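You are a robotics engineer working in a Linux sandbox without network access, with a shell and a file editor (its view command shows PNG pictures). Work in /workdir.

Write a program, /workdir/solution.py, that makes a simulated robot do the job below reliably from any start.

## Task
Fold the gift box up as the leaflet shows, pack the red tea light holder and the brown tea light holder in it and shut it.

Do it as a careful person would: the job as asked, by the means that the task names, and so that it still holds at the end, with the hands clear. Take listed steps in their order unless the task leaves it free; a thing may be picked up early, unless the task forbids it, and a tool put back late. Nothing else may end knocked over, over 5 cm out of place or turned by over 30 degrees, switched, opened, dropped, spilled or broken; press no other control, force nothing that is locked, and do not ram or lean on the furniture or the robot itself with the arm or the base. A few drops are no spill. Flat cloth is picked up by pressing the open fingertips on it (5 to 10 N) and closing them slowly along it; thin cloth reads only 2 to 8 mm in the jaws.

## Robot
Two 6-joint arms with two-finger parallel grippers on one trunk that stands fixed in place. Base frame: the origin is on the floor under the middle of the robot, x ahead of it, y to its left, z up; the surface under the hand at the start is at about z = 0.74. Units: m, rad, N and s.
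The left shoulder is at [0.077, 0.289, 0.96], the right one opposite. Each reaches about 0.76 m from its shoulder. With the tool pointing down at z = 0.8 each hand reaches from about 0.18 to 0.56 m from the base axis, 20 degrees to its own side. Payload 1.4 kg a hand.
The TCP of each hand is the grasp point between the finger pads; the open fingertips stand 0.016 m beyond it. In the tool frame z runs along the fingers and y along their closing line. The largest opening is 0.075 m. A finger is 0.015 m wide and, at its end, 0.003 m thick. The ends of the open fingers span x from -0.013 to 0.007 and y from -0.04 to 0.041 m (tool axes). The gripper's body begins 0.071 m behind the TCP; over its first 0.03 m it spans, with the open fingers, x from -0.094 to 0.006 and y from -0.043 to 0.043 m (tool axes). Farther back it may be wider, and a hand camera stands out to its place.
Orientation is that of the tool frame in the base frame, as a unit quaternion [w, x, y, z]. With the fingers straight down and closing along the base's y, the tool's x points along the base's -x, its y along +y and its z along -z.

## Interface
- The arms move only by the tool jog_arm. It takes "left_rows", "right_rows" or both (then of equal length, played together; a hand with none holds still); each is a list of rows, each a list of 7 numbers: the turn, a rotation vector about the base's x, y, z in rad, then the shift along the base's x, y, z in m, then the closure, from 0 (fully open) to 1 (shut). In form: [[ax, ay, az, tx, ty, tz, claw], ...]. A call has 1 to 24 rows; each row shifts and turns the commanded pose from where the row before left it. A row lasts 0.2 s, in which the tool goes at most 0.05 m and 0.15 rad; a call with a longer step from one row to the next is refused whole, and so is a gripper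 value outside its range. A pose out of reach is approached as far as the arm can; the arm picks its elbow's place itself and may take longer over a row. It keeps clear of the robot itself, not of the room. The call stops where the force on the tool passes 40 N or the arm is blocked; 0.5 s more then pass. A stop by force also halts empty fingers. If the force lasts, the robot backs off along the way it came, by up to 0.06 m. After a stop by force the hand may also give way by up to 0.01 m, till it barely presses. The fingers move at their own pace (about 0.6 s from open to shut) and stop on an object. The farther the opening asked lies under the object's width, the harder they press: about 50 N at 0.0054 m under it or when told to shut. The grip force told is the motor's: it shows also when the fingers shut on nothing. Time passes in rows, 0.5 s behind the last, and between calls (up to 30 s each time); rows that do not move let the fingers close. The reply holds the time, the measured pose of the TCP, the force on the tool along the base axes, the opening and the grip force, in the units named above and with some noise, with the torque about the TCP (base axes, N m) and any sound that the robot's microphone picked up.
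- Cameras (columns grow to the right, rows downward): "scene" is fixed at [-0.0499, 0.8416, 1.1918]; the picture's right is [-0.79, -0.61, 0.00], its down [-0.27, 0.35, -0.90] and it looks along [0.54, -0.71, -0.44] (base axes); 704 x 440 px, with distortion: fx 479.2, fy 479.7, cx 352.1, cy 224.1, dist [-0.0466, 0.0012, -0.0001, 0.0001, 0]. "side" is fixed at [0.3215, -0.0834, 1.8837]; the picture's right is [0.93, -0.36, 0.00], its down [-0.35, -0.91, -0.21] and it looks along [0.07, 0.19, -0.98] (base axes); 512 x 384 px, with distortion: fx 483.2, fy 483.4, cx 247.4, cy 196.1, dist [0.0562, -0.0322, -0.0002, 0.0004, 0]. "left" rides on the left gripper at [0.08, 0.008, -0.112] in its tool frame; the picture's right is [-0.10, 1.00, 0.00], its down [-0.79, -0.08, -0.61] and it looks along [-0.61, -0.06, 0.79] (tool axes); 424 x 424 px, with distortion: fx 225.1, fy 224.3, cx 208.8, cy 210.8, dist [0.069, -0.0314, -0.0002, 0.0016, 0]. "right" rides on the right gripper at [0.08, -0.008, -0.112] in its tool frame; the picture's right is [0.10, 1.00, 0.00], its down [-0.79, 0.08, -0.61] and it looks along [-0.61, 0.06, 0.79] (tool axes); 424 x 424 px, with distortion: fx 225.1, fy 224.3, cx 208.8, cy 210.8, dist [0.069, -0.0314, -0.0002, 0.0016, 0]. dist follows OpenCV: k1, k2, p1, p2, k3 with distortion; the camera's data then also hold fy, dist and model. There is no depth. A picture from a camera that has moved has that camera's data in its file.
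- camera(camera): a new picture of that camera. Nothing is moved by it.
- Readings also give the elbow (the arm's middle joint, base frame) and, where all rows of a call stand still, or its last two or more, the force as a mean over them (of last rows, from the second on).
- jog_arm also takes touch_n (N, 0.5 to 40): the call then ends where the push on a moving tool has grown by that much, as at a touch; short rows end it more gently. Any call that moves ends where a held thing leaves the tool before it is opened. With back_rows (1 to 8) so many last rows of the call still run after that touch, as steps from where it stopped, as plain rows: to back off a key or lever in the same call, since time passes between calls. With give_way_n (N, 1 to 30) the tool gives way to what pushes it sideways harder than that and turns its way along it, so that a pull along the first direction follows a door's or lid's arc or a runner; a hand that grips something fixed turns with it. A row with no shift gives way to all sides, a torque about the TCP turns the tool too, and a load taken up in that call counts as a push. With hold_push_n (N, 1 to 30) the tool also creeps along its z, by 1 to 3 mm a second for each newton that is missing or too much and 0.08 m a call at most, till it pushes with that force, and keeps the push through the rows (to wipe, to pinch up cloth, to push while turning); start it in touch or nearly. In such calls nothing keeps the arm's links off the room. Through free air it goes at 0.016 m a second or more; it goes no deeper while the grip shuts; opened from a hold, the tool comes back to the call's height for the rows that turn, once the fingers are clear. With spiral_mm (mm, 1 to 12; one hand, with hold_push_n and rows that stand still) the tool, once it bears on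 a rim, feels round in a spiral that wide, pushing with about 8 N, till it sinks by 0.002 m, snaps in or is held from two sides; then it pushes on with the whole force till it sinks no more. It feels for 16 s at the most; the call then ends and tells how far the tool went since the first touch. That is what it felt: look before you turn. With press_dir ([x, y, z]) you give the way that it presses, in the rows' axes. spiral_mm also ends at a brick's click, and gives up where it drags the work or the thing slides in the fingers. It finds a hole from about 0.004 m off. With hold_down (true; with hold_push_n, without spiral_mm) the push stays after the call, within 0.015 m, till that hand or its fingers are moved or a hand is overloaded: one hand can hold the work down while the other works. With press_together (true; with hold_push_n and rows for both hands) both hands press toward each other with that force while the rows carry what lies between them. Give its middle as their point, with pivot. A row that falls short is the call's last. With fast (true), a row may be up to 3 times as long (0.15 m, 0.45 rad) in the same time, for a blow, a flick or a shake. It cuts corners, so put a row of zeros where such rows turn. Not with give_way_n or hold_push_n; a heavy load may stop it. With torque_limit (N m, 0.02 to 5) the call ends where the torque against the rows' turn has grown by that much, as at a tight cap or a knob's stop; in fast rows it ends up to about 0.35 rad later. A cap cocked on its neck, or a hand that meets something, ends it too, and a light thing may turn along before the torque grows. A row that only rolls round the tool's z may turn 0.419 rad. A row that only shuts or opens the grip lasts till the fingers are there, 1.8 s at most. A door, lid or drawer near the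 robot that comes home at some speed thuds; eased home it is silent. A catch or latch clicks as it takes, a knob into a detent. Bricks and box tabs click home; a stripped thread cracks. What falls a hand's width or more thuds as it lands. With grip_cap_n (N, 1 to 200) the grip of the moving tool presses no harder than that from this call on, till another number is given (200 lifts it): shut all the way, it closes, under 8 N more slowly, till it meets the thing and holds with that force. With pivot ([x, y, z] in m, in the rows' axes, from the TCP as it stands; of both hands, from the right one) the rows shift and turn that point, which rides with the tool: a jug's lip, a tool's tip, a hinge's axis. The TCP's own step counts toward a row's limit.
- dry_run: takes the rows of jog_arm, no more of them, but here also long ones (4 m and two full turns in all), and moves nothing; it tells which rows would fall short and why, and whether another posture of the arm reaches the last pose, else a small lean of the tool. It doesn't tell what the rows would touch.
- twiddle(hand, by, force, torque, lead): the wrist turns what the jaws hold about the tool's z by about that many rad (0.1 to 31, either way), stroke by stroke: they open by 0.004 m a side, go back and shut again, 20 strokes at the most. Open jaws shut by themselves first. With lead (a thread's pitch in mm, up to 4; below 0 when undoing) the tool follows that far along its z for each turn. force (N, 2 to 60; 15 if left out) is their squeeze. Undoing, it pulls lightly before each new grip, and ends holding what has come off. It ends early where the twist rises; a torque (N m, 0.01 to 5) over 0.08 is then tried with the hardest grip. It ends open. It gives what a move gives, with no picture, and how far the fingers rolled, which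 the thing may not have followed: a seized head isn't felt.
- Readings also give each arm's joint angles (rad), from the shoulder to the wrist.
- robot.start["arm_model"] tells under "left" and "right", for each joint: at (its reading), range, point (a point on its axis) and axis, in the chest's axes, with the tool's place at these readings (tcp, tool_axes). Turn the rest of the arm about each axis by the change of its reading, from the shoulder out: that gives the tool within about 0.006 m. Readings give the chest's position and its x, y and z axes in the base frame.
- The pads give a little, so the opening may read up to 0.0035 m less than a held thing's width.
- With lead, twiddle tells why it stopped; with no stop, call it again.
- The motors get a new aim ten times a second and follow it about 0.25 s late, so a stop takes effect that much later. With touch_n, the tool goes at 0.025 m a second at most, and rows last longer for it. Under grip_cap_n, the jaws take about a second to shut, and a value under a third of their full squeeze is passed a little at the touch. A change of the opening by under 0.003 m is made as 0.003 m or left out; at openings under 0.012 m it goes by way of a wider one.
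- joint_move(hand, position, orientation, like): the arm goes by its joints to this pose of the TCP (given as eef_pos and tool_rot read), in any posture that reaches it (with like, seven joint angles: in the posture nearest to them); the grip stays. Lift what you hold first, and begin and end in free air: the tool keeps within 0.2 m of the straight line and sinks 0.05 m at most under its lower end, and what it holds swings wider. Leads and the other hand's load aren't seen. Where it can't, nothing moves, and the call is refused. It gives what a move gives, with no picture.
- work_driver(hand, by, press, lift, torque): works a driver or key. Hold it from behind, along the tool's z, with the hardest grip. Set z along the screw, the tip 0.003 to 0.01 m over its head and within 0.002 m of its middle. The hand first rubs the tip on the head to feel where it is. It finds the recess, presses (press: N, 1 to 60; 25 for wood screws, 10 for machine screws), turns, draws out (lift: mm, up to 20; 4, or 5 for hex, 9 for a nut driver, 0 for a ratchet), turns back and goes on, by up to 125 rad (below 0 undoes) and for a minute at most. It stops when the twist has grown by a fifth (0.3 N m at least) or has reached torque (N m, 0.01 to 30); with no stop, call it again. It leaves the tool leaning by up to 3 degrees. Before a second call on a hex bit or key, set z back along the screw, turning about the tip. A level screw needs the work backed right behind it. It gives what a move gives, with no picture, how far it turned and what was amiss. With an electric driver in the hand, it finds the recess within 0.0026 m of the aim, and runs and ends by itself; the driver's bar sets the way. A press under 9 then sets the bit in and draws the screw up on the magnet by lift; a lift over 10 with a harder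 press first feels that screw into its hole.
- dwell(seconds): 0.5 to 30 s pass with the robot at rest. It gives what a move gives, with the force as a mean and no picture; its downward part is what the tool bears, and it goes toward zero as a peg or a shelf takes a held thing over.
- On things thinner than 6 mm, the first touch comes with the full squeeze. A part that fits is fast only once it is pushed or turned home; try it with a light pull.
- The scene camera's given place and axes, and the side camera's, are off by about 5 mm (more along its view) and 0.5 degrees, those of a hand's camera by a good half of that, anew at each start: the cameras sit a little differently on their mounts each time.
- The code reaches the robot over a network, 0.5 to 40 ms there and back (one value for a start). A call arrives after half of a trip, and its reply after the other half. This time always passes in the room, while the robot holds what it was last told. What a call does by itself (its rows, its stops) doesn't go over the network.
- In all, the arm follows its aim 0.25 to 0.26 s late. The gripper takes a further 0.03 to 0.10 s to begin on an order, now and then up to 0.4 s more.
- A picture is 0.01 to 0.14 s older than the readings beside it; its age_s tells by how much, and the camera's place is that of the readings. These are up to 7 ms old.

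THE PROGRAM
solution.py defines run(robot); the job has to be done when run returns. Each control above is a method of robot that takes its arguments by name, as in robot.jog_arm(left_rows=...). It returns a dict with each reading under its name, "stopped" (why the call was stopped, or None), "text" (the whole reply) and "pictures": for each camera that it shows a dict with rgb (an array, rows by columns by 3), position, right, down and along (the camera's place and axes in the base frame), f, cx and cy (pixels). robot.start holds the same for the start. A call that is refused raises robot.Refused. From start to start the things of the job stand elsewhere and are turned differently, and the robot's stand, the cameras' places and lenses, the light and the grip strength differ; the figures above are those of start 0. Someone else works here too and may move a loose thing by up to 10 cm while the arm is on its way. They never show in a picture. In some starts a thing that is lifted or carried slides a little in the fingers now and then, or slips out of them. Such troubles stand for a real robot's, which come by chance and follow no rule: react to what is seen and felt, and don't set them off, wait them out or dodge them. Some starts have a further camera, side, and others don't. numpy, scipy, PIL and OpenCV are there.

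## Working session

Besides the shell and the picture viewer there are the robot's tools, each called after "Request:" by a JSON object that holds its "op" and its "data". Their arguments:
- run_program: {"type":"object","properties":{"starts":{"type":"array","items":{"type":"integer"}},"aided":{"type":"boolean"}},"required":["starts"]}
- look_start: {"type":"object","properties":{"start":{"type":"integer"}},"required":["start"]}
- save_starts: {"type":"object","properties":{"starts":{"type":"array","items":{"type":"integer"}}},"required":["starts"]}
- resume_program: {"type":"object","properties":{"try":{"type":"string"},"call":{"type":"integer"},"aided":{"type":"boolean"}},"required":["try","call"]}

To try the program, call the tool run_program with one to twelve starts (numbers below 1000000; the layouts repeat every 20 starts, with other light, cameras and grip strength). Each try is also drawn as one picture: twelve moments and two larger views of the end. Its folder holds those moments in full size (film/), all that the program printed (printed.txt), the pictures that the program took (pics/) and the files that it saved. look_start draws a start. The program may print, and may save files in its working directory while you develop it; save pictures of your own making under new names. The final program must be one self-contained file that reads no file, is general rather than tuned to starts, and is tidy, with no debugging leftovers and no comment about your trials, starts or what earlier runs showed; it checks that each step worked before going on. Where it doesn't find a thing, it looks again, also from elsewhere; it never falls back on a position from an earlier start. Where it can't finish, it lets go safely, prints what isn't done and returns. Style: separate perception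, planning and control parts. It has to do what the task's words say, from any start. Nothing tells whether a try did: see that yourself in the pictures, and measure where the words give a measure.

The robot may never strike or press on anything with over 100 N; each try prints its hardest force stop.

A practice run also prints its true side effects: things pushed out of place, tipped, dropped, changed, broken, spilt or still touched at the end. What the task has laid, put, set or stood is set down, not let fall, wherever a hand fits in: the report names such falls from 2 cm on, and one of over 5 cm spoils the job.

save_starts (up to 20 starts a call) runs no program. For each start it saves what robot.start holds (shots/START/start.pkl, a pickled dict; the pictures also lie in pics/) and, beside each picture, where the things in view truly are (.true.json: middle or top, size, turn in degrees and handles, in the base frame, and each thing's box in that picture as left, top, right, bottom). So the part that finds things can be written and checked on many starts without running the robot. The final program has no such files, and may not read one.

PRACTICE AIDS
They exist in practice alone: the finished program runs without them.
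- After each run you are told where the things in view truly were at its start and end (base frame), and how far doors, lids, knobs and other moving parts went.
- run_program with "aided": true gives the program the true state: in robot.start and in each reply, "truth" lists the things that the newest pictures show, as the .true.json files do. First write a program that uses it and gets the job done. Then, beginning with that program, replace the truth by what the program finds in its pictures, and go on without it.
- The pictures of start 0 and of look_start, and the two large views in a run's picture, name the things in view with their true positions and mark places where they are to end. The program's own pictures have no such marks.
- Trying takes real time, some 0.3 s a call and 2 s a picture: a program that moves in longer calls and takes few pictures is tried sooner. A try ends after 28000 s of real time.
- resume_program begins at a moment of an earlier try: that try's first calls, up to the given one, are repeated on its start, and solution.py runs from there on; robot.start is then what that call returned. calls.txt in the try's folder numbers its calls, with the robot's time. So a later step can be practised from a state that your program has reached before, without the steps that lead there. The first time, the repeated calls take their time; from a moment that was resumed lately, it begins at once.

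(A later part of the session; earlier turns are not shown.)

```bash
cd /workdir && cat src/70_job.py
```

```text
# ======================================================================================
# The job
# ======================================================================================

def rest_angle(reached, held):
    """Where a crease comes to rest after having been bent to an angle and held there for a while."""
    return reached - (10 + 0.4 * reached) * (0.76 + 0.26 * np.exp(-held / 15))


class Job:
    """The steps of the job, each repeated until the cameras bear it out."""

    def __init__(self, robot):
        self.body = Body(robot)
        self.tracker, self.planner, self.room = self.body.tracker, self.body.planner, self.body.planner.room
        self.holders = {}
        self.goals = {}

    # ---- keeping track ---------------------------------------------------------------

    def survey(self):
        """Find the blank, the holders and all else on the table, and learn the arms' reading errors."""
        body, tracker, views = self.body, self.tracker, []
        for side, way in (("right", -1), ("left", 1)):
            for x, y in ((250, 60), (480, 60), (480, 340), (250, 420), (380, 540)):
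                with suppress(Halted):
                    views.append(body.view_of((x, way * y, TABLE), [side]))
        tracker.expect_box(frame(origin=(340, 100, 0)), 30, 6)
        tracker.expect_box(search_box(views, tracker.panel_poses(), 300, np.arange(-180, 180, 6)) @ tracker.box, 30, 6)
        showing = sorted((view for view in views if view.card.sum() > 4000), key=lambda view: -view.card.sum())
        if sum(tracker.observe(view, search=70) for view in showing) < 2:
            raise Unfinished("the blank was not found")
        for view in views:
            view.pose = tracker.camera_pose(view)
        seen = [holder for view in views for holder in find_holders(view, np.array([400, -50, TABLE]), 400)]
        for holder in sorted(seen, key=lambda holder: holder.clarity):
            self.holders[holder.colour] = holder
        self.room.survey(views, tracker.panel_poses(), list(self.holders.values()))
        note("survey", self.room.front, *[holder.foot for holder in self.holders.values()])

    def look(self, side):
        """Bring the estimate up to date from a hand's camera; halts if the box is not where it was."""
        tracker, before = self.tracker, self.tracker.box
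        view = self.body.view(side)
        if not tracker.observe(view) and overlap(view, tracker.panel_poses()) < 0.8:
            raise Halted("the box was not recognised")
        if np.linalg.norm(tracker.box[:3, 3] - before[:3, 3]) > 20:
            raise Halted("the box has moved")

    def find_box(self):
        """Search for the box from above, from one place after another."""
        tracker = self.tracker
        for shift in ((0, 0, 0), (60, -60, 0), (-60, 60, 0), (60, 90, 0), (-60, -90, 0)):
            tracker.loosen(40, 12, [name for name in BLANK.names[1:] if tracker.angle(name) > 5], 3)
            with suppress(Halted):
                view = self.body.view_of(tracker.box[:3, 3] + shift, distances=(380, 430, 330))
                if tracker.observe(view, search=130) and overlap(view, tracker.panel_poses()) > 0.75:
                    return
        raise Unfinished("the box was lost from sight")

    def measure(self, *names):
        """The angles of some panels, after as many further looks as they need."""
        tried = []
        while max(map(self.tracker.doubt, names)) > 2 and len(tried) < 2:
            plan = inspection_plan(self.planner, names, self.body.lenses, tried)
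            if plan.side is None:
                break
            tried.append(plan.work.aims[0].pose)
            self.body.travel(plan.side, plan.work.aims[0])
            self.look(plan.side)
        return [self.tracker.angle(name) for name in names]

    def persist(self, what, done, attempt, tries):
        """Repeat an attempt until it is done, starting afresh after any hitch."""
        for left in range(tries, -1, -1):
            try:
                if done():
                    return
                if left:
                    attempt()
            except Halted as hitch:
                note("HITCH", hitch)
                for side in SIDES:
                    self.body.let_go(side)
                self.find_box()
        raise Unfinished(what)

    # ---- making room -----------------------------------------------------------------

    def site(self, name):
        return BLANK.crease_frame(self.tracker.panel_poses(), name)

    def slide(self, motion, plan):
        """Take the box by a wall and slide it over the table."""
        body, tracker, side, pinch = self.body, self.tracker, plan.side, plan.work.choice
        goal = motion @ tracker.box
        note("slide", side, pinch, goal[:2, 3], np.degrees(np.arctan2(goal[1, 0], goal[0, 0])), plan.merit)
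        body.park(other(side))
        body.travel(side, plan.work.aims[0])
        self.look(side)
        body.settle(side, pinch.aim(tracker, 34).raised(35))
        body.settle(side, pinch.aim(tracker, 34), 8)
        held, motion = pinch.aim(tracker, 0), goal @ inverse(tracker.box)
        free = pinch.aim(tracker, 34).moved(motion)
        body.move(side, [held] * 6, grip=30)
        aims = [held.raised(2).moved(part) for part in part_way(tracker.box, motion, np.linspace(0, 1, 9))]
        tracker.expect_box(goal, 6, 4)
        body.move(side, aims, 14)
        body.glide(side, [free, free, free, free.raised(60)], 12)
        body.move(side, [Aim(free.raised(70).pose, OPEN)] * 2)
        self.look(side)

    def arrange(self, ways, ample=0.5):
        """Plan a step, after sliding the box to where the arms have more room for it if need be."""
        plan = self.planner.choose(*ways())
        for _ in range(2):
            move = plan.merit < ample and relocation(self.planner, *ways(), max(plan.merit + 0.15, -1))
            if not move:
                break
            self.slide(*move)
            plan = self.planner.choose(*ways())
        if plan.side is None:
            raise Unfinished("the arms have no room")
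        note("plan", plan.side, plan.merit, plan.work.choice, plan.help and (plan.help.choice or place(inverse(self.tracker.box) @ plan.help.aims[1].pose, Z * TIP_Z)))
        return plan

    def take_up(self, plan):
        """Pin the blank down with the helping hand and bring the working one into place."""
        body, side, before = self.body, other(plan.side), self.tracker.box
        body.travel(side, plan.help.aims[0])
        self.look(side)
        aim = plan.help.aims[1].moved(self.tracker.box @ inverse(before))
        body.settle(side, aim.raised(10))
        body.move(side, [replace(aim, force=-3 * Z)], 5)
        body.move(side, [aim], 9)
        body.travel(plan.side, plan.work.aims[0], make_way=False)
        self.look(plan.side)

    def unpin(self, side):
        self.body.glide(side, [self.body.here(side).raised(25)], 12)

    # ---- folding with one hand -------------------------------------------------------

    @staticmethod
    def creases(name):
        return ("wall top", "inner wall") if name == "wall top" else (name,)

    def bend(self, name):
        return sum(self.tracker.angle(crease) for crease in self.creases(name))

    def stroke(self, side, name, stroke, goal, hold):
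        """Swing a panel towards an angle with one hand and let it go again; tells how far it went."""
        body, site, start = self.body, self.site(name), self.bend(name)
        inset, roll, angle, held = stroke.inset(start), stroke.first_roll(start), start, 0
        steep, press = start > stroke.STEEP, stroke.PRESS
        touch = stroke.aim(site, inset, roll, OPEN, 3)
        body.settle(side, touch.raised(10))
        try:
            body.move(side, [touch], 5)
            body.move(side, [stroke.aim(site, inset, roll, OPEN, press)], 9)
            body.move(side, [stroke.aim(site, inset, roll, stroke.gap(inset, roll, start)[0], press, 2,
                                        0 if steep else 6)], grip=16 if steep else 13)
            inset = -place(inverse(site) @ body.pose(side), fingertip(-stroke.flip, body.opening(side)))[0]
            note("grip", inset, body.opening(side))
            aims = []
            for roll, angle in stroke.course(inset, start, goal):
                aims.append(stroke.aim(site, inset, roll, stroke.gap(inset, roll, angle)[0], press, 3,
                                       1 if steep else 6))
            body.move(side, aims, 12)
            note("top", angle, aims[-1].opening)
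            held = hold if angle > goal - 1 else 0
            body.wait(held)
            body.move(side, [stroke.aim(site, inset, roll * 0.7, min(body.opening(side) + 25, OPEN), 12),
                             stroke.aim(site, inset, 0, OPEN, 8)], 12)
        except Halted:
            angle = min(angle, goal - 10)
        count = len(self.creases(name))
        for crease in self.creases(name):
            self.tracker.expect_angle(crease, max(rest_angle(angle / count, held), start / count), 10 / count)
        self.tracker.loosen(3, 1)
        body.glide(side, [stroke.aim(site, inset, 0, OPEN).raised(45)], 15)
        self.look(side)
        return angle

    def fold_up(self, name, low, goal, hold=25):
        """Crease a panel, by bending it towards a goal, until it rests at `low` degrees or more."""
        body, plan = self.body, Plan()

        def attempt():
            nonlocal goal, plan
            if plan.side is None or not self.planner.still_fits(plan, name):
                plan = self.arrange(lambda: (stroke_options(self.planner, name), None))
            hover = plan.work.choice.key_aims(self.site(name))[0]
            if np.linalg.norm(body.pose(plan.side)[:3, 3] - hover.pose[:3, 3]) > 50:
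                body.park(other(plan.side))
                body.travel(plan.side, hover)
                self.look(plan.side)
            final = self.bend(name) > 48
            reached = self.stroke(plan.side, name, plan.work.choice, goal if final else min(goal, 125), hold * final)
            if reached > goal - 1:
                goal += np.clip((low + 3 - self.bend(name)) / 0.7, 0, 12)

        def done():
            return self.bend(name) >= low and sum(self.measure(*self.creases(name))) >= low

        self.persist(f"the {name} is not folded", done, attempt, 16)

    # ---- folding with both hands -----------------------------------------------------

    def twist(self, side, twist, hold):
        body, tracker = self.body, self.tracker
        poses, start = tracker.panel_poses(), tracker.angle(twist.name)
        rest = rest_angle(twist.limit, hold)
        body.settle(side, twist.aim(poses, start, 30).raised(25))
        body.settle(side, twist.aim(poses, start, 30), 8)
        body.move(side, [twist.aim(poses, start, 0)] * 7, grip=15)
        note("grip")
        tracker.expect_angle(twist.name, (start + rest) / 2, 25)
        body.move(side, [twist.aim(poses, angle, 0) for angle in np.linspace(start, twist.limit, 16)], 12)
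        note("turned", twist.limit)
        body.wait(hold)
        body.move(side, [twist.aim(poses, angle, 0) for angle in np.linspace(twist.limit, rest, 6)[1:]], 12)
        tracker.expect_angle(twist.name, rest, 8)
        tracker.loosen(1, 0.5, [BLANK.panels[twist.name].parent], 2)
        free = twist.aim(poses, rest, 22)
        body.glide(side, [free, free, free, free.raised(50)], 12)
        self.look(side)

    def fold_ear(self, name, low=78, high=90):
        tracker, hold = self.tracker, 15
        goal = brentq(lambda a: rest_angle(a, hold) - (low + high) / 2, 0, 200)
        spots = [(x, y, abs(y) / 1200) for x in (-50, 0, 50) for y in (-165, -105, -45, 45, 105, 180)]

        def attempt():
            nonlocal goal
            plan = self.arrange(lambda: (twist_options(self.planner, name, goal), pin_options(self.planner, spots, 9)))
            twist = plan.work.choice
            self.take_up(plan)
            self.twist(plan.side, twist, hold * (twist.limit == goal))
            self.unpin(other(plan.side))
            if twist.limit == goal:
                goal += np.clip(((low + high) / 2 - tracker.angle(name)) / 0.7, 0, 12)

        self.persist(f"the {name} is not folded in", lambda: self.measure(name)[0] >= low, attempt, 6)

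    def roll_over(self):
        """Stand the front wall up and fold the inner wall over the ears until its tabs click home."""
        body, tracker = self.body, self.tracker
        spots = [(x, y, y / 400) for x in (-35, 0, 35) for y in (20, 40, 58)]
        plan = self.arrange(lambda: (roll_over_options(self.planner), pin_options(self.planner, spots, 20)))
        side, fold = plan.side, plan.work.choice
        self.take_up(plan)
        site, start = self.site("front wall"), tracker.angle("front wall")
        first = fold.raising(site, start, back_off=10)
        body.settle(side, first.raised(40))
        body.settle(side, first, 8)
        note("start")
        tracker.expect_angle("front wall", 45, 15)
        tracker.loosen(3, 1, ["wall top", "inner wall"], 8)
        body.move(side, [fold.raising(site, angle, 8 * min((angle - start) / 35, 1))
                         for angle in np.linspace(start, 90, 8)])
        note("raised")
        for aim in fold.folding(site):
            body.move(side, [aim], grip=40)
            note("fold")
        clicks = body.clicks
        for opening in (26, 22, 20):
            body.move(side, [fold.aim(site, (HALF_CARD, 14), 0, opening, (-3, -8))] * 3, grip=60)
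            note("down")
            height = place(inverse(site) @ body.pose(side), Z * TIP_Z)[2]
            body.move(side, [fold.aim(site, (HALF_CARD, height), 0, 0.0, (-3, 0))] * 6)
            note("squeezed")
            if body.opening(side) < 11 and height < 25:
                break
        free = fold.aim(site, (11, 20), 0, 30)
        body.glide(side, [free, free, free.raised(60)], 12)
        self.unpin(other(side))
        note("clicks", body.clicks - clicks)
        if body.clicks > clicks:
            for name, angle in (("front wall", 89), ("wall top", 83), ("inner wall", 97)):
                tracker.expect_angle(name, angle, 1.5)
        tracker.loosen(0, 0, ["near front ear", "far front ear", "near side", "far side"], 4)
        self.look(side)

    def front_locked(self):
        return self.bend("wall top") > 165 and self.tracker.angle("front wall") > 80

    def elevation(self):
        return self.tracker.angle("back wall") + self.tracker.angle("lid")

    def lift_lid(self, side, swing):
        body, tracker, start, rest = self.body, self.tracker, self.elevation(), 14
        body.settle(side, swing.lifting(tracker, start, 26).backed(32))
        body.settle(side, swing.lifting(tracker, start, 26), 8)
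        body.move(side, [swing.lifting(tracker, start, 0)] * 6, grip=30)
        up, down = ([swing.lifting(tracker, a, 0) for a in np.linspace(*ends)]
                    for ends in ((start, swing.LIFT, 8), (swing.LIFT, rest, 5)))
        free = swing.lifting(tracker, rest, 45)
        tracker.expect_angle("back wall", rest, 5)
        tracker.expect_angle("lid", 0, 3)
        body.move(side, up, 12)
        body.wait(4)
        note("lifted")
        body.move(side, down, 12)
        body.glide(side, [free, free, free, Aim(free.backed(50).pose, OPEN)], 12)
        self.look(side)

    def push_lid_up(self, side, swing):
        body, tracker = self.body, self.tracker
        aims = swing.pushing(self.site("back wall"), self.elevation())
        body.glide(side, [aims[0].raised(75)])
        body.settle(side, aims[0], 12)
        tracker.expect_angle("back wall", 44, 10)
        tracker.expect_angle("lid", 8, 4)
        body.move(side, aims[1:], 10)
        note("pushed")
        body.wait(12)
        back = rotate(tracker.box[:3, :3], Y)
        body.glide(side, [aims[-1].moved(frame(origin=back * 175 - Z * 15)),
                          aims[-1].moved(frame(origin=back * 200 + Z * 50))], 14)
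        self.look(side)

    def raise_back(self):
        tracker, planner = self.tracker, self.planner
        spots = [(x, y, abs(y + 20) / 300) for x in (-35, 0, 35) for y in (-35, -22, -10)]
        plan = self.arrange(lambda: (swing_options(planner), planner.rate_card_room(
            pin_options(planner, spots, 20, (0, 11, 22, 34)), poses=posed(tracker, back_wall=90, lid=14))), 0.3)
        self.take_up(plan)
        if self.elevation() < 9:
            self.lift_lid(plan.side, plan.work.choice)
        if self.elevation() >= 9:
            self.push_lid_up(plan.side, plan.work.choice)
        self.unpin(other(plan.side))

    # ---- packing ---------------------------------------------------------------------

    def in_box(self, holder):
        x, y, _ = place(inverse(self.tracker.box), holder.foot)
        return abs(x) < 60 and abs(y) < 55

    def spot_holder(self, colour, view, reach):
        """Bring a holder's place up to date from a view; tells whether it is seen there."""
        near = self.holders[colour].foot if colour in self.holders else np.array([400, -100, TABLE])
        seen = [holder for holder in find_holders(view, near, reach) if holder.colour == colour]
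        if seen:
            self.holders[colour] = min(seen, key=lambda holder: np.linalg.norm(holder.foot - near))
        return bool(seen)

    def find_holder(self, colour):
        """Look for a holder where it last was, then all over the table."""
        last = [self.holders[colour].foot] if colour in self.holders else []
        for target in last + [self.tracker.box[:3, 3]] + list(product((270, 500), (-150, -350, 100, 350), [TABLE])):
            with suppress(Halted):
                if self.spot_holder(colour, self.body.view_of(target, distances=(330, 380, 430)), 400):
                    return
        raise Unfinished(f"the {colour} tea light holder was not found")

    def others(self, colour):
        return [holder for holder in self.holders.values() if holder.colour != colour]

    def carry_holder(self, colour, plan):
        """Pick a holder up and set it down as planned."""
        body, side, pick, put = self.body, plan.side, plan.work.choice, plan.help.choice
        note("carry", side, plan.merit, pick, put)
        body.park(other(side))
        box = self.tracker.box
        if self.in_box(Holder(colour, put.foot, 0)):
            body.travel(side, put.aim(OPEN).raised(put.HOVER))
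            self.look(side)
            put.foot = place(self.tracker.box @ inverse(box), put.foot)
        body.travel(side, pick.aim(OPEN).raised(pick.HOVER))
        for height in (pick.HOVER, 35):
            body.settle(side, pick.aim(OPEN).raised(height))
            if not self.spot_holder(colour, body.view(side), 60):
                return
            note("holder", self.holders[colour].foot - pick.foot)
            if np.linalg.norm(self.holders[colour].foot - pick.foot) > 30:
                return
            pick.foot = self.holders[colour].foot
        body.settle(side, pick.aim(OPEN).raised(25))
        body.move(side, [pick.aim(OPEN, 3)], 6)
        note("down")
        body.move(side, [pick.aim(40, 1)] * 6, grip=30)
        note("gripped")
        if not 2 * HOLDER_RADIUS - 6 < body.opening(side) < 2 * HOLDER_RADIUS + 3:
            return body.let_go(side)
        body.glide(side, [pick.aim(40).raised(pick.HOVER)], 15)
        body.travel(side, put.aim(40).raised(put.HOVER), make_way=False)
        body.settle(side, put.aim(40).raised(60))
        body.settle(side, put.aim(40).raised(12), 12)
        body.move(side, [put.aim(40, 4)], 5)
        note("set")
        self.holders[colour].foot = put.foot
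        loose = put.aim(put.LOOSE)
        body.glide(side, [replace(loose, force=-2 * Z)] * 3 + [loose.raised(put.HOVER)], 12)

    def pack(self, colour):
        planner = self.planner

        def attempt():
            foot, others = self.holders[colour].foot, self.others(colour)
            self.room.furnish(others)
            inside = box_spots(self.tracker, others)
            plan = carry_plan(planner, foot, inside)
            if plan.merit < 0.3:
                onward = [(spot, 1 - carry_plan(planner, spot, inside[::3]).merit)
                          for spot, _ in sorted(table_spots(planner), key=lambda spot: spot[1])[:24:3]]
                relay = carry_plan(planner, foot, [spot for spot in onward if spot[1] < 1])
                plan = relay if relay.merit > plan.merit + 0.1 else plan
            if plan.side is None:
                raise Unfinished(f"the {colour} tea light holder is out of reach")
            self.carry_holder(colour, plan)

        def done():
            self.find_holder(colour)
            self.room.furnish(list(self.holders.values()))
            return self.in_box(self.holders[colour])

        self.persist(f"the {colour} tea light holder is not in the box", done, attempt, 7)

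    # ---- shutting --------------------------------------------------------------------

    def lower_lid(self, plan):
        """Swing the lid down until its flap stands just above the front wall."""
        body, rear, front, straddle, tuck = self.body, plan.side, other(plan.side), plan.work.choice, plan.help.choice
        body.park(rear)
        body.travel(front, plan.help.aims[0])
        self.look(front)
        site = self.site("back wall")
        body.settle(front, tuck.stop(site, 0, 10), 10)
        body.move(front, [tuck.stop(site)])
        body.travel(rear, straddle.behind(site), make_way=False)
        self.look(rear)
        site = self.site("back wall")
        self.tracker.expect_angle("back wall", 60, 10)
        self.tracker.expect_angle("lid", 50, 15)
        for gape in (110, 90, 75, 60, 45, 35, 25):
            body.move_together({front: [tuck.stop(site, 2)], rear: [straddle.on_lid(site, gape, 3)]}, 10)
            both("gape", gape)
        body.wait(8)
        backing = straddle.on_lid(site, 13, 2, 0.0)
        body.move(rear, [replace(backing, opening=backing.opening - 6)] * 3)
        both("backed")
        body.glide(front, [body.here(front).backed(25), tuck.on_flap(site, 25, 60, 0, 22)], 12)
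        self.tracker.expect_angle("back wall", 86, 2)
        self.tracker.expect_angle("lid", 72, 5)
        self.tracker.loosen(4, 1.5, ["flap"], 2)
        self.look(front)

    def tuck_flap(self, plan):
        """Push the flap in over the front wall and press the lid down after it."""
        body, rear, front, tuck = self.body, plan.side, other(plan.side), plan.help.choice
        site, gape = self.site("back wall"), 180 - self.elevation()
        hold = replace(body.here(rear), point=plan.work.aims[-1].point)
        body.settle(front, tuck.on_flap(site, gape, 60, 0, 6), 8)
        for angle in (70, 85, 100, 114, 114):
            body.servo({rear: hold, front: tuck.on_flap(site, gape - 2, angle)}, 6)
            both("push", gape, angle)
        for share in (0.35, 0.7, 1, 1, 1):
            low = hold.raised(-share * (gape - 5))
            body.servo({rear: low, front: tuck.on_flap(site, gape - 2 - share * (gape - 18), 114 - 5 * share)}, 11)
            both("down", share)
        body.glide(front, [body.here(front).backed(45)], 8)
        for depth in (6, 10):
            body.servo({rear: low.raised(-depth)}, 8)
            both("press", depth)
        body.wait(10)
        free = Aim(body.pose(rear), OPEN)
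        body.glide(rear, [free, free, free.raised(70)])

    def shut(self):
        tracker, planner = self.tracker, self.planner
        plan = self.arrange(lambda: (straddle_options(planner), tuck_options(planner)))
        self.lower_lid(plan)
        self.tuck_flap(plan)
        for name, angle, spread in (("back wall", 87, 2), ("lid", 90, 3), ("flap", 89, 2)):
            tracker.expect_angle(name, angle, spread)
        tracker.loosen(3, 1)
        self.look(plan.side)

    def steps(self):
        """The whole job, step by step, each with what it achieves."""
        tracker, planner = self.tracker, self.planner
        yield self.survey
        for name in sorted(("near side", "far side"), key=lambda n: -planner.choose(stroke_options(planner, n)).merit):
            yield lambda: self.fold_up(name, 81, 146)
        for name in ("near front ear", "far front ear", "near back ear", "far back ear"):
            yield lambda: self.fold_ear(name)
        yield lambda: self.fold_up("wall top", 75, 160)
        yield lambda: self.fold_up("front wall", 28, 88)
        yield lambda: self.persist("the front wall is not locked", self.front_locked, self.roll_over, 4)
        for name in ("far wing", "near wing"):
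            yield lambda: self.fold_up(name, 91, 157)
        yield lambda: self.fold_up("flap", 58, 114, 5)
        yield lambda: self.persist("the back wall is not up", lambda: self.elevation() > 38, self.raise_back, 4)
        for colour in ("red", "brown"):
            yield lambda: self.pack(colour)
        yield lambda: self.persist("the lid is not shut", lambda: self.elevation() > 172, self.shut, 4)
```

```bash
cd /workdir && cat src/50_planning.py | sed -n 1,340p
```

```text
# ======================================================================================
# Planning
# ======================================================================================

@dataclass
class Aim:
    """A pose of a hand, its opening, and the force that it exerts at a point of the tool."""

    pose: np.ndarray
    opening: float
    force: np.ndarray = field(default_factory=lambda: np.zeros(3))
    point: np.ndarray = field(default_factory=lambda: fingertip(0, 0.0))

    def moved(self, motion):
        return Aim(motion @ self.pose, self.opening, rotate(motion[:3, :3], self.force), self.point)

    def raised(self, height):
        return Aim(frame(origin=Z * height) @ self.pose, self.opening, point=self.point)

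    def backed(self, distance):
        return Aim(self.pose @ frame(origin=-Z * distance), self.opening, point=self.point)


def attitude(flip, roll=0.0, pitch=0.0):
    """Fingers down and closing along x, finger `flip` towards +x.

    Roll lifts that finger by turning about y; pitch leans the hand about its closing line.
    """
    return spin(-Y, roll) @ np.c_[flip * Y, flip * X, -Z] @ spin(Y, pitch)


def tip_aim(site, at, rotation, opening, finger=0, force=(0, 0, 0), squeeze=0.0):
    """The aim that puts a fingertip at a point; point, rotation and force are in the site's frame."""
    point = fingertip(finger, opening)
    point[0] = 4.0 if rotation[2, 0] < 0.05 else -3.0
    local = Aim(frame(rotation, at - rotate(rotation, point)), max(opening - squeeze, 0.0),
                np.array(force, float), point)
    return local.moved(site)


def leaning(leans, yaws=8, ways=8):
    """Attitudes with the fingers down, turned and leant every way, each with its lean."""
    return [(spin(rotate(spin(Z, way), X), lean) @ spin(Z, yaw) @ attitude(1), lean)
            for lean in leans for way in np.arange(ways if lean else 1) * 360 / ways
            for yaw in np.arange(yaws) * 360 / yaws]


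def body_clearance(centres):
    """Clearance from the robot's own base plate, as its guard reckons it."""
    beyond = np.stack([centres[..., 0] - 168, np.maximum(784 - centres[..., 2], centres[..., 2] - 877)], -1)
    distance = np.linalg.norm(np.maximum(beyond, 0), axis=-1) + np.minimum(beyond.max(-1), 0)
    return (distance - SPHERE_RADII).min(-1) + 16


def arm_clearance(centres, others):
    """Clearance between two arms, as the robot's guard reckons it."""
    a, b = np.float32(centres[..., BULKY, :] - 500), np.float32(others[..., BULKY, :] - 500)
    squares = dot(a, a)[..., :, None] + dot(b, b)[..., None, :] - 2 * a @ np.swapaxes(b, -1, -2)
    radii = np.float32(SPHERE_RADII[BULKY])
    return (np.sqrt(abs(squares)) - (radii[:, None] + radii)).min((-1, -2)) + 16


def other(side):
    return SIDES[side == "left"]


@dataclass
class Option:
    """One way of doing a step: the choices made, its key aims, and how it is rated."""

    choice: object
    aims: list
    cost: float = 0.0
    room: float = 1.0


@dataclass
class Plan:
    """Which hand works in which way, how the other one helps, and the merit of that."""

    merit: float = -np.inf
    side: str = None
    work: Option = None
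    help: Option = None


class Planner:
    """Rates aims by how much room the arm has there: 1 is ample, 0 just touches a limit."""

    def __init__(self, tracker):
        self.tracker, self.room = tracker, Room()

    def joints(self, side, aims, motions=np.eye(4)):
        """True and commanded joint angles for the aims, carried along by each of the motions."""
        motions = motions[..., None, :, :]
        poses = motions @ np.array([aim.pose for aim in aims])
        forces = rotate(motions[..., :3, :3], [aim.force for aim in aims])
        true, reading = self.tracker.joints_for(side, poses)
        return true, reading + self.tracker.arms[side].lead(true, place(poses, [aim.point for aim in aims]), forces)

    def room_at(self, side, true, commanded, openings):
        arm = self.tracker.arms[side]
        room = (np.minimum(arm.margin(commanded), arm.margin(true)) - 0.03) / 0.12
        fit = room > 0
        openings = np.broadcast_to(openings, room.shape)[fit]
        guard = body_clearance(arm.spheres(commanded[fit], openings)) / 20
        things = (self.room.clearance(arm.spheres(true[fit], openings)) - SPHERE_RADII).min(-1) / 15
        room[fit] = np.minimum(room[fit], np.minimum(guard, things))
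        return np.minimum(room, 1.0)

    def card(self, touched=(), poses=None):
        """A search tree of points on the raised panels, but for the named ones."""
        poses = self.tracker.panel_poses() if poses is None else poses
        panels = np.r_[BLANK.face_panel, BLANK.edge_panel]
        points = place(poses[panels], np.r_[BLANK.face_point, BLANK.edge_point])
        kept = ~np.isin(panels, [BLANK.index[name] for name in touched]) & (points[:, 2] > TABLE + 8)
        return cKDTree(np.r_[points[kept], np.zeros((1, 3))])

    @staticmethod
    def card_room(card, poses, openings):
        """Room between the hand and the table or the card."""
        centres = carry(poses, hand_spheres(openings))
        radii = SPHERE_RADII[:centres.shape[-2]]
        room = np.minimum((centres[..., 2] - radii - TABLE)[..., radii > 10].min(-1),
                          (card.query(centres, distance_upper_bound=60)[0] - radii).min(-1))
        return (room + 2) / 8

    def rate_card_room(self, options, touched=(), poses=None, spare=0.0):
        """Limit the options' room to what the card leaves, and drop those that are left with none."""
        card = self.card(touched, poses)
        for option in options:
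            room = self.card_room(card, np.array([aim.pose for aim in option.aims]), [aim.opening for aim in option.aims])
            option.room = min(option.room, room.min() - spare)
        return [option for option in options if option.room > 0.15]

    def merits(self, side, options, motions=np.eye(4)):
        """For each motion of the box and each option, the least room along its aims less its cost."""
        aims = [aim for option in options for aim in option.aims]
        room = self.room_at(side, *self.joints(side, aims, motions), [aim.opening for aim in aims])
        tips = np.array([carry(aim.pose, fingertip([-1, 1], aim.opening)) for aim in aims])
        inside = place(motions[..., None, None, :, :], tips)[..., 0].min(-1) - self.room.front
        room = np.where([aim.force[2] < -5 for aim in aims], np.minimum(room, inside / 20 - 0.2), room)
        starts = np.cumsum([0] + [len(option.aims) for option in options[:-1]])
        room = np.minimum(np.minimum.reduceat(room, starts, -1), [option.room for option in options])
        return np.where(room > 0.15, room - [option.cost for option in options], -np.inf)

    def _swept(self, side, options, motion):
        """For each option, the arm's spheres at its aims, both as they truly are and as they are commanded."""
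        aims = [aim for option in options for aim in option.aims]
        spheres = self.tracker.arms[side].spheres(np.array(self.joints(side, aims, motion)), [a.opening for a in aims])
        return spheres.reshape(2, len(options), -1, *spheres.shape[-2:]).swapaxes(0, 1)

    def choose(self, works, helps=None, motion=np.eye(4), sides=SIDES, to_beat=-np.inf):
        """The best plan for the box as it stands, or as it would stand after a motion."""
        best = Plan(to_beat)
        for side in sides if works and helps != [] else ():
            merits = self.merits(side, works, motion)
            if helps is None:
                best = max(best, Plan(merits.max(), side, works[merits.argmax()]), key=lambda plan: plan.merit)
                continue
            help_merits = self.merits(other(side), helps, motion)
            ranked = [k for k in np.argsort(-help_merits)[:120] if help_merits[k] > best.merit]
            if not ranked or merits.max() <= best.merit:
                continue
            helpers = self._swept(other(side), [helps[k] for k in ranked], motion)
            for i in np.argsort(-merits)[:25]:
                if merits[i] <= best.merit:
                    break
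                worker = self._swept(side, [works[i]], motion)[0]
                apart = arm_clearance(worker[:, :, None], helpers[:, :, None]).min((1, 2, 3))
                together = np.minimum(merits[i], help_merits[ranked]) - np.maximum(1 - apart / 50, 0)
                together[apart < 15] = -np.inf
                if together.max() > best.merit:
                    best = Plan(together.max(), side, works[i], helps[ranked[together.argmax()]])
        return best

    def still_fits(self, plan, name):
        """Whether a stroke that was planned earlier still has room."""
        option = Option(plan.work.choice, plan.work.choice.key_aims(BLANK.crease_frame(self.tracker.panel_poses(), name)))
        return self.merits(plan.side, [option])[0] > 0

    def route(self, side, reading, aim, opening, others):
        """Aims that lead through free air from the present joint readings to the aim, and their room.

        The straight way in joint space is compared with many that pass through two via points.
        """
        arm, card = self.tracker.arms[side], self.card()
        ends = np.array([self.tracker.hand_pose(side, reading), aim.pose])
        goal = self.tracker.joints_for(side, aim.pose)[1]
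        chance = np.random.default_rng(0)
        shifts = chance.normal(size=(160, 2, 3)) * (80, 80, 110) * chance.random((160, 1, 1))
        shifts[..., 2] = abs(shifts[..., 2])
        shifts[:8] = np.arange(8)[:, None, None] * 25 * Z
        vias = self.tracker.joints_for(side, frame(origin=shifts) @ ends)[1]
        vias = vias[~np.isnan(vias).any((1, 2))]
        if not len(vias):
            return [], -np.inf
        paths = np.concatenate([np.linspace(reading, vias[:, 0], 5)[1:], np.linspace(vias[:, 0], vias[:, 1], 21)[1:],
                                np.linspace(vias[:, 1], goal, 5)[1:]]).swapaxes(0, 1)
        poses = self.tracker.hand_pose(side, paths)
        spheres = arm.spheres(paths, opening)
        apart = cKDTree(others).query(spheres, k=6)
        room = np.min([self.room_at(side, paths + self.tracker.state[Tracker.OFFSETS[side]], paths, opening),
                       self.card_room(card, frame(origin=-10 * Z) @ poses, opening),
                       (poses[..., 2, 3] - ends[:, 2, 3].min() + 18) / 12], 0)
        room += np.maximum(1 - room[:, -1:], 0) * (np.arange(28) > 23)
        apart = ((apart[0] - np.tile(SPHERE_RADII, 2)[apart[1]]).min(-1) - SPHERE_RADII + 10).min(-1) / 25
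        room = np.minimum(np.minimum(room, apart), 1).min(1)
        best = np.argmax(room - np.linalg.norm(np.diff(poses[..., :3, 3], axis=1), axis=-1).sum(1) / 1000)
        kept = paths[best, [3, *range(5, 24, 2), 27]]
        kept = kept[np.r_[abs(np.diff(kept, axis=0)).max(1) > 1e-3, True]]
        return [Aim(pose, aim.opening) for pose in self.tracker.hand_pose(side, kept)], room[best]


@dataclass
class Stroke:
    """One hand folds a panel: the inner finger pins its parent down while the outer one swings it up.

    Points are in the crease's frame.  The hand rolls about the inner fingertip, which stands
    `inset` inside the crease.  A low panel is dragged up by friction on its edge; a steep one
    is pushed over by closing the jaws.
    """

    length: float
    lead: float     # of the length, a strip next to the crease that turns half as far
    flip: int
    pitch: float
    along: float
    roll: float

    PRESS = 20.0
    STEEP = 35.0

    def inset(self, angle):
        return min(67 - polar(self.length, angle)[0], 46.0)

    def gap(self, inset, roll, angle):
        """The opening at which the outer finger holds the panel at this angle, and the lever it has."""
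        radii = np.linspace(0, self.length - self.lead, 97)
        face = np.outer(radii, polar(1, angle)) + polar(self.lead, angle / 2) + polar(HALF_CARD, angle - 90)
        face += (inset, -HALF_CARD)
        across = np.where(face @ polar(1, roll + 90) >= -3.0 * (angle < 90), face @ polar(1, roll), -np.inf)
        return across.max(), radii[across.argmax()]

    def first_roll(self, start):
        return -3.0 if start < 8 else 0.0

    def course(self, inset, start, goal):
        """Pairs of the hand's roll and the panel's angle, from its start towards a goal."""
        first = self.first_roll(start)
        if start > self.STEEP:
            angles = np.linspace(start, goal, 2 + int((goal - start) / 8))[1:]
            rolls = np.minimum(np.maximum(angles - 82, np.minimum((angles - start) / 3, 8)), self.roll)
            return [(roll, angle) for roll, angle in zip(rolls, angles) if self.gap(inset, roll, angle)[0] > 12]
        rolls = np.linspace(first, self.roll - 6 * (start < 8), 9)[1:]
        height = (polar(self.length, start) + (inset, -HALF_CARD)) @ polar(1, first + 90)
        lifts = height - np.array([inset, -HALF_CARD]) @ polar(1, rolls + 90)
        return list(zip(rolls, np.minimum(rolls + np.degrees(np.arcsin(np.minimum(lifts / self.length, 1))), goal)))

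    def aim(self, site, inset, roll, opening, press=0.0, push=0.0, squeeze=0.0):
        return tip_aim(site, (-inset, self.along, HALF_CARD), attitude(self.flip, roll, self.pitch),
                       opening, -self.flip, (-push, 0, -press), squeeze)

    def key_aims(self, site):
        first = self.inset(0)
        return [self.aim(site, first, -3, OPEN).raised(55), self.aim(site, first, -3, OPEN, self.PRESS, 3),
                self.aim(site, first, self.roll, 55, self.PRESS, 3), self.aim(site, 45, self.roll, 60, self.PRESS, 3),
                self.aim(site, 45, self.roll, 25, self.PRESS, 3)]


# For each kind of panel: its length, its leading strip, and the best places along it for each flip.
STROKES = {"side": (47.9, 0, (0, -25, 25, -50, 50)), "wing": (39.7, 0, (0, -15, 15)),
           "flap": (39.3, 0, (0, -30, 30)), "wall top": (52.0, 6.6, (20, 10)), "front wall": (53.5, 0, (20, 10))}


def moving_with(name):
    return [n for n, moved in zip(BLANK.names, BLANK.moved_by[:, BLANK.index[name]]) if moved]


def stroke_options(planner, name):
    length, lead, places = next(value for key, value in STROKES.items() if name.endswith(key))
    site = BLANK.crease_frame(planner.tracker.panel_poses(), name)
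    options = []
    for flip, pitch, along, roll in product((1, -1), (0, -12, 12, -24, 24), places, (38, 32)):
        stroke = Stroke(length, lead, flip, pitch, along * flip, roll)
        cost = abs(pitch) / 100 + abs(along - places[0]) / 400 + (38 - roll) / 30
        options.append(Option(stroke, stroke.key_aims(site), cost))
    return planner.rate_card_room(options, moving_with(name) + ["near front ear", "far front ear"])


def pin_options(planner, spots, force, leans=(0, 20, 38)):
    """Ways for shut fingers to pin the blank down at one of some spots, each given with its cost."""
    options = []
    for (x, y, cost), (rotation, lean) in product(spots, leaning(leans, 4, 6)):
        aim = tip_aim(planner.tracker.box, (x, y, HALF_CARD), rotation, 0.0, force=(0, 0, -force))
        options.append(Option(None, [aim.raised(60), aim], cost + lean / 200))
    return planner.rate_card_room(options, spare=0.7)


@dataclass
class Twist:
    """The jaws take an upright ear by its top edge and turn it round its crease, up to `limit`."""

    name: str
    flip: int
    pitch: float
    limit: float

    DEPTH = 14.0
    HALF_HEIGHT = 21.5

    def aim(self, poses, angle, opening):
        site = BLANK.crease_frame(poses, self.name)
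        up, along = Y * np.sign(site[2, 1]), self.flip * rotate(spin(-Y, angle), X)
        rotation = np.c_[along, np.cross(-up, along), -up] @ spin(Y, self.pitch)
        tip = along * self.flip * (34 + 6 * self.flip) + up * (self.HALF_HEIGHT - self.DEPTH)
        return Aim(frame(rotation, tip - rotate(rotation, Z * TIP_Z)), opening, point=Z * TIP_Z).moved(site)


def twist_options(planner, name, goal):
    poses, start, options = planner.tracker.panel_poses(), planner.tracker.angle(name), []
    limits = [goal] + [limit for limit in (105, 75) if start + 60 < limit < goal]
    for flip, pitch, limit in product((1, -1), (0, -12, 12, -24, 24), limits):
        twist = Twist(name, flip, pitch, limit)
        first = twist.aim(poses, start, 30)
        aims = [first.raised(45), first] + [twist.aim(poses, a, 0) for a in np.linspace(start, limit, 4)[1:]]
        options.append(Option(twist, aims, abs(pitch) / 100 + 0.2 * (limit < goal) + 0.1 * (limit < 100 < goal)))
    return planner.rate_card_room(options, [name, BLANK.panels[name].parent])


@dataclass
class RollOver:
    """The outer finger stands the front wall up, the inner one folds the inner wall down, and both squeeze.

    Points are in the frame of the front wall's crease.
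    """

    flip: int
```

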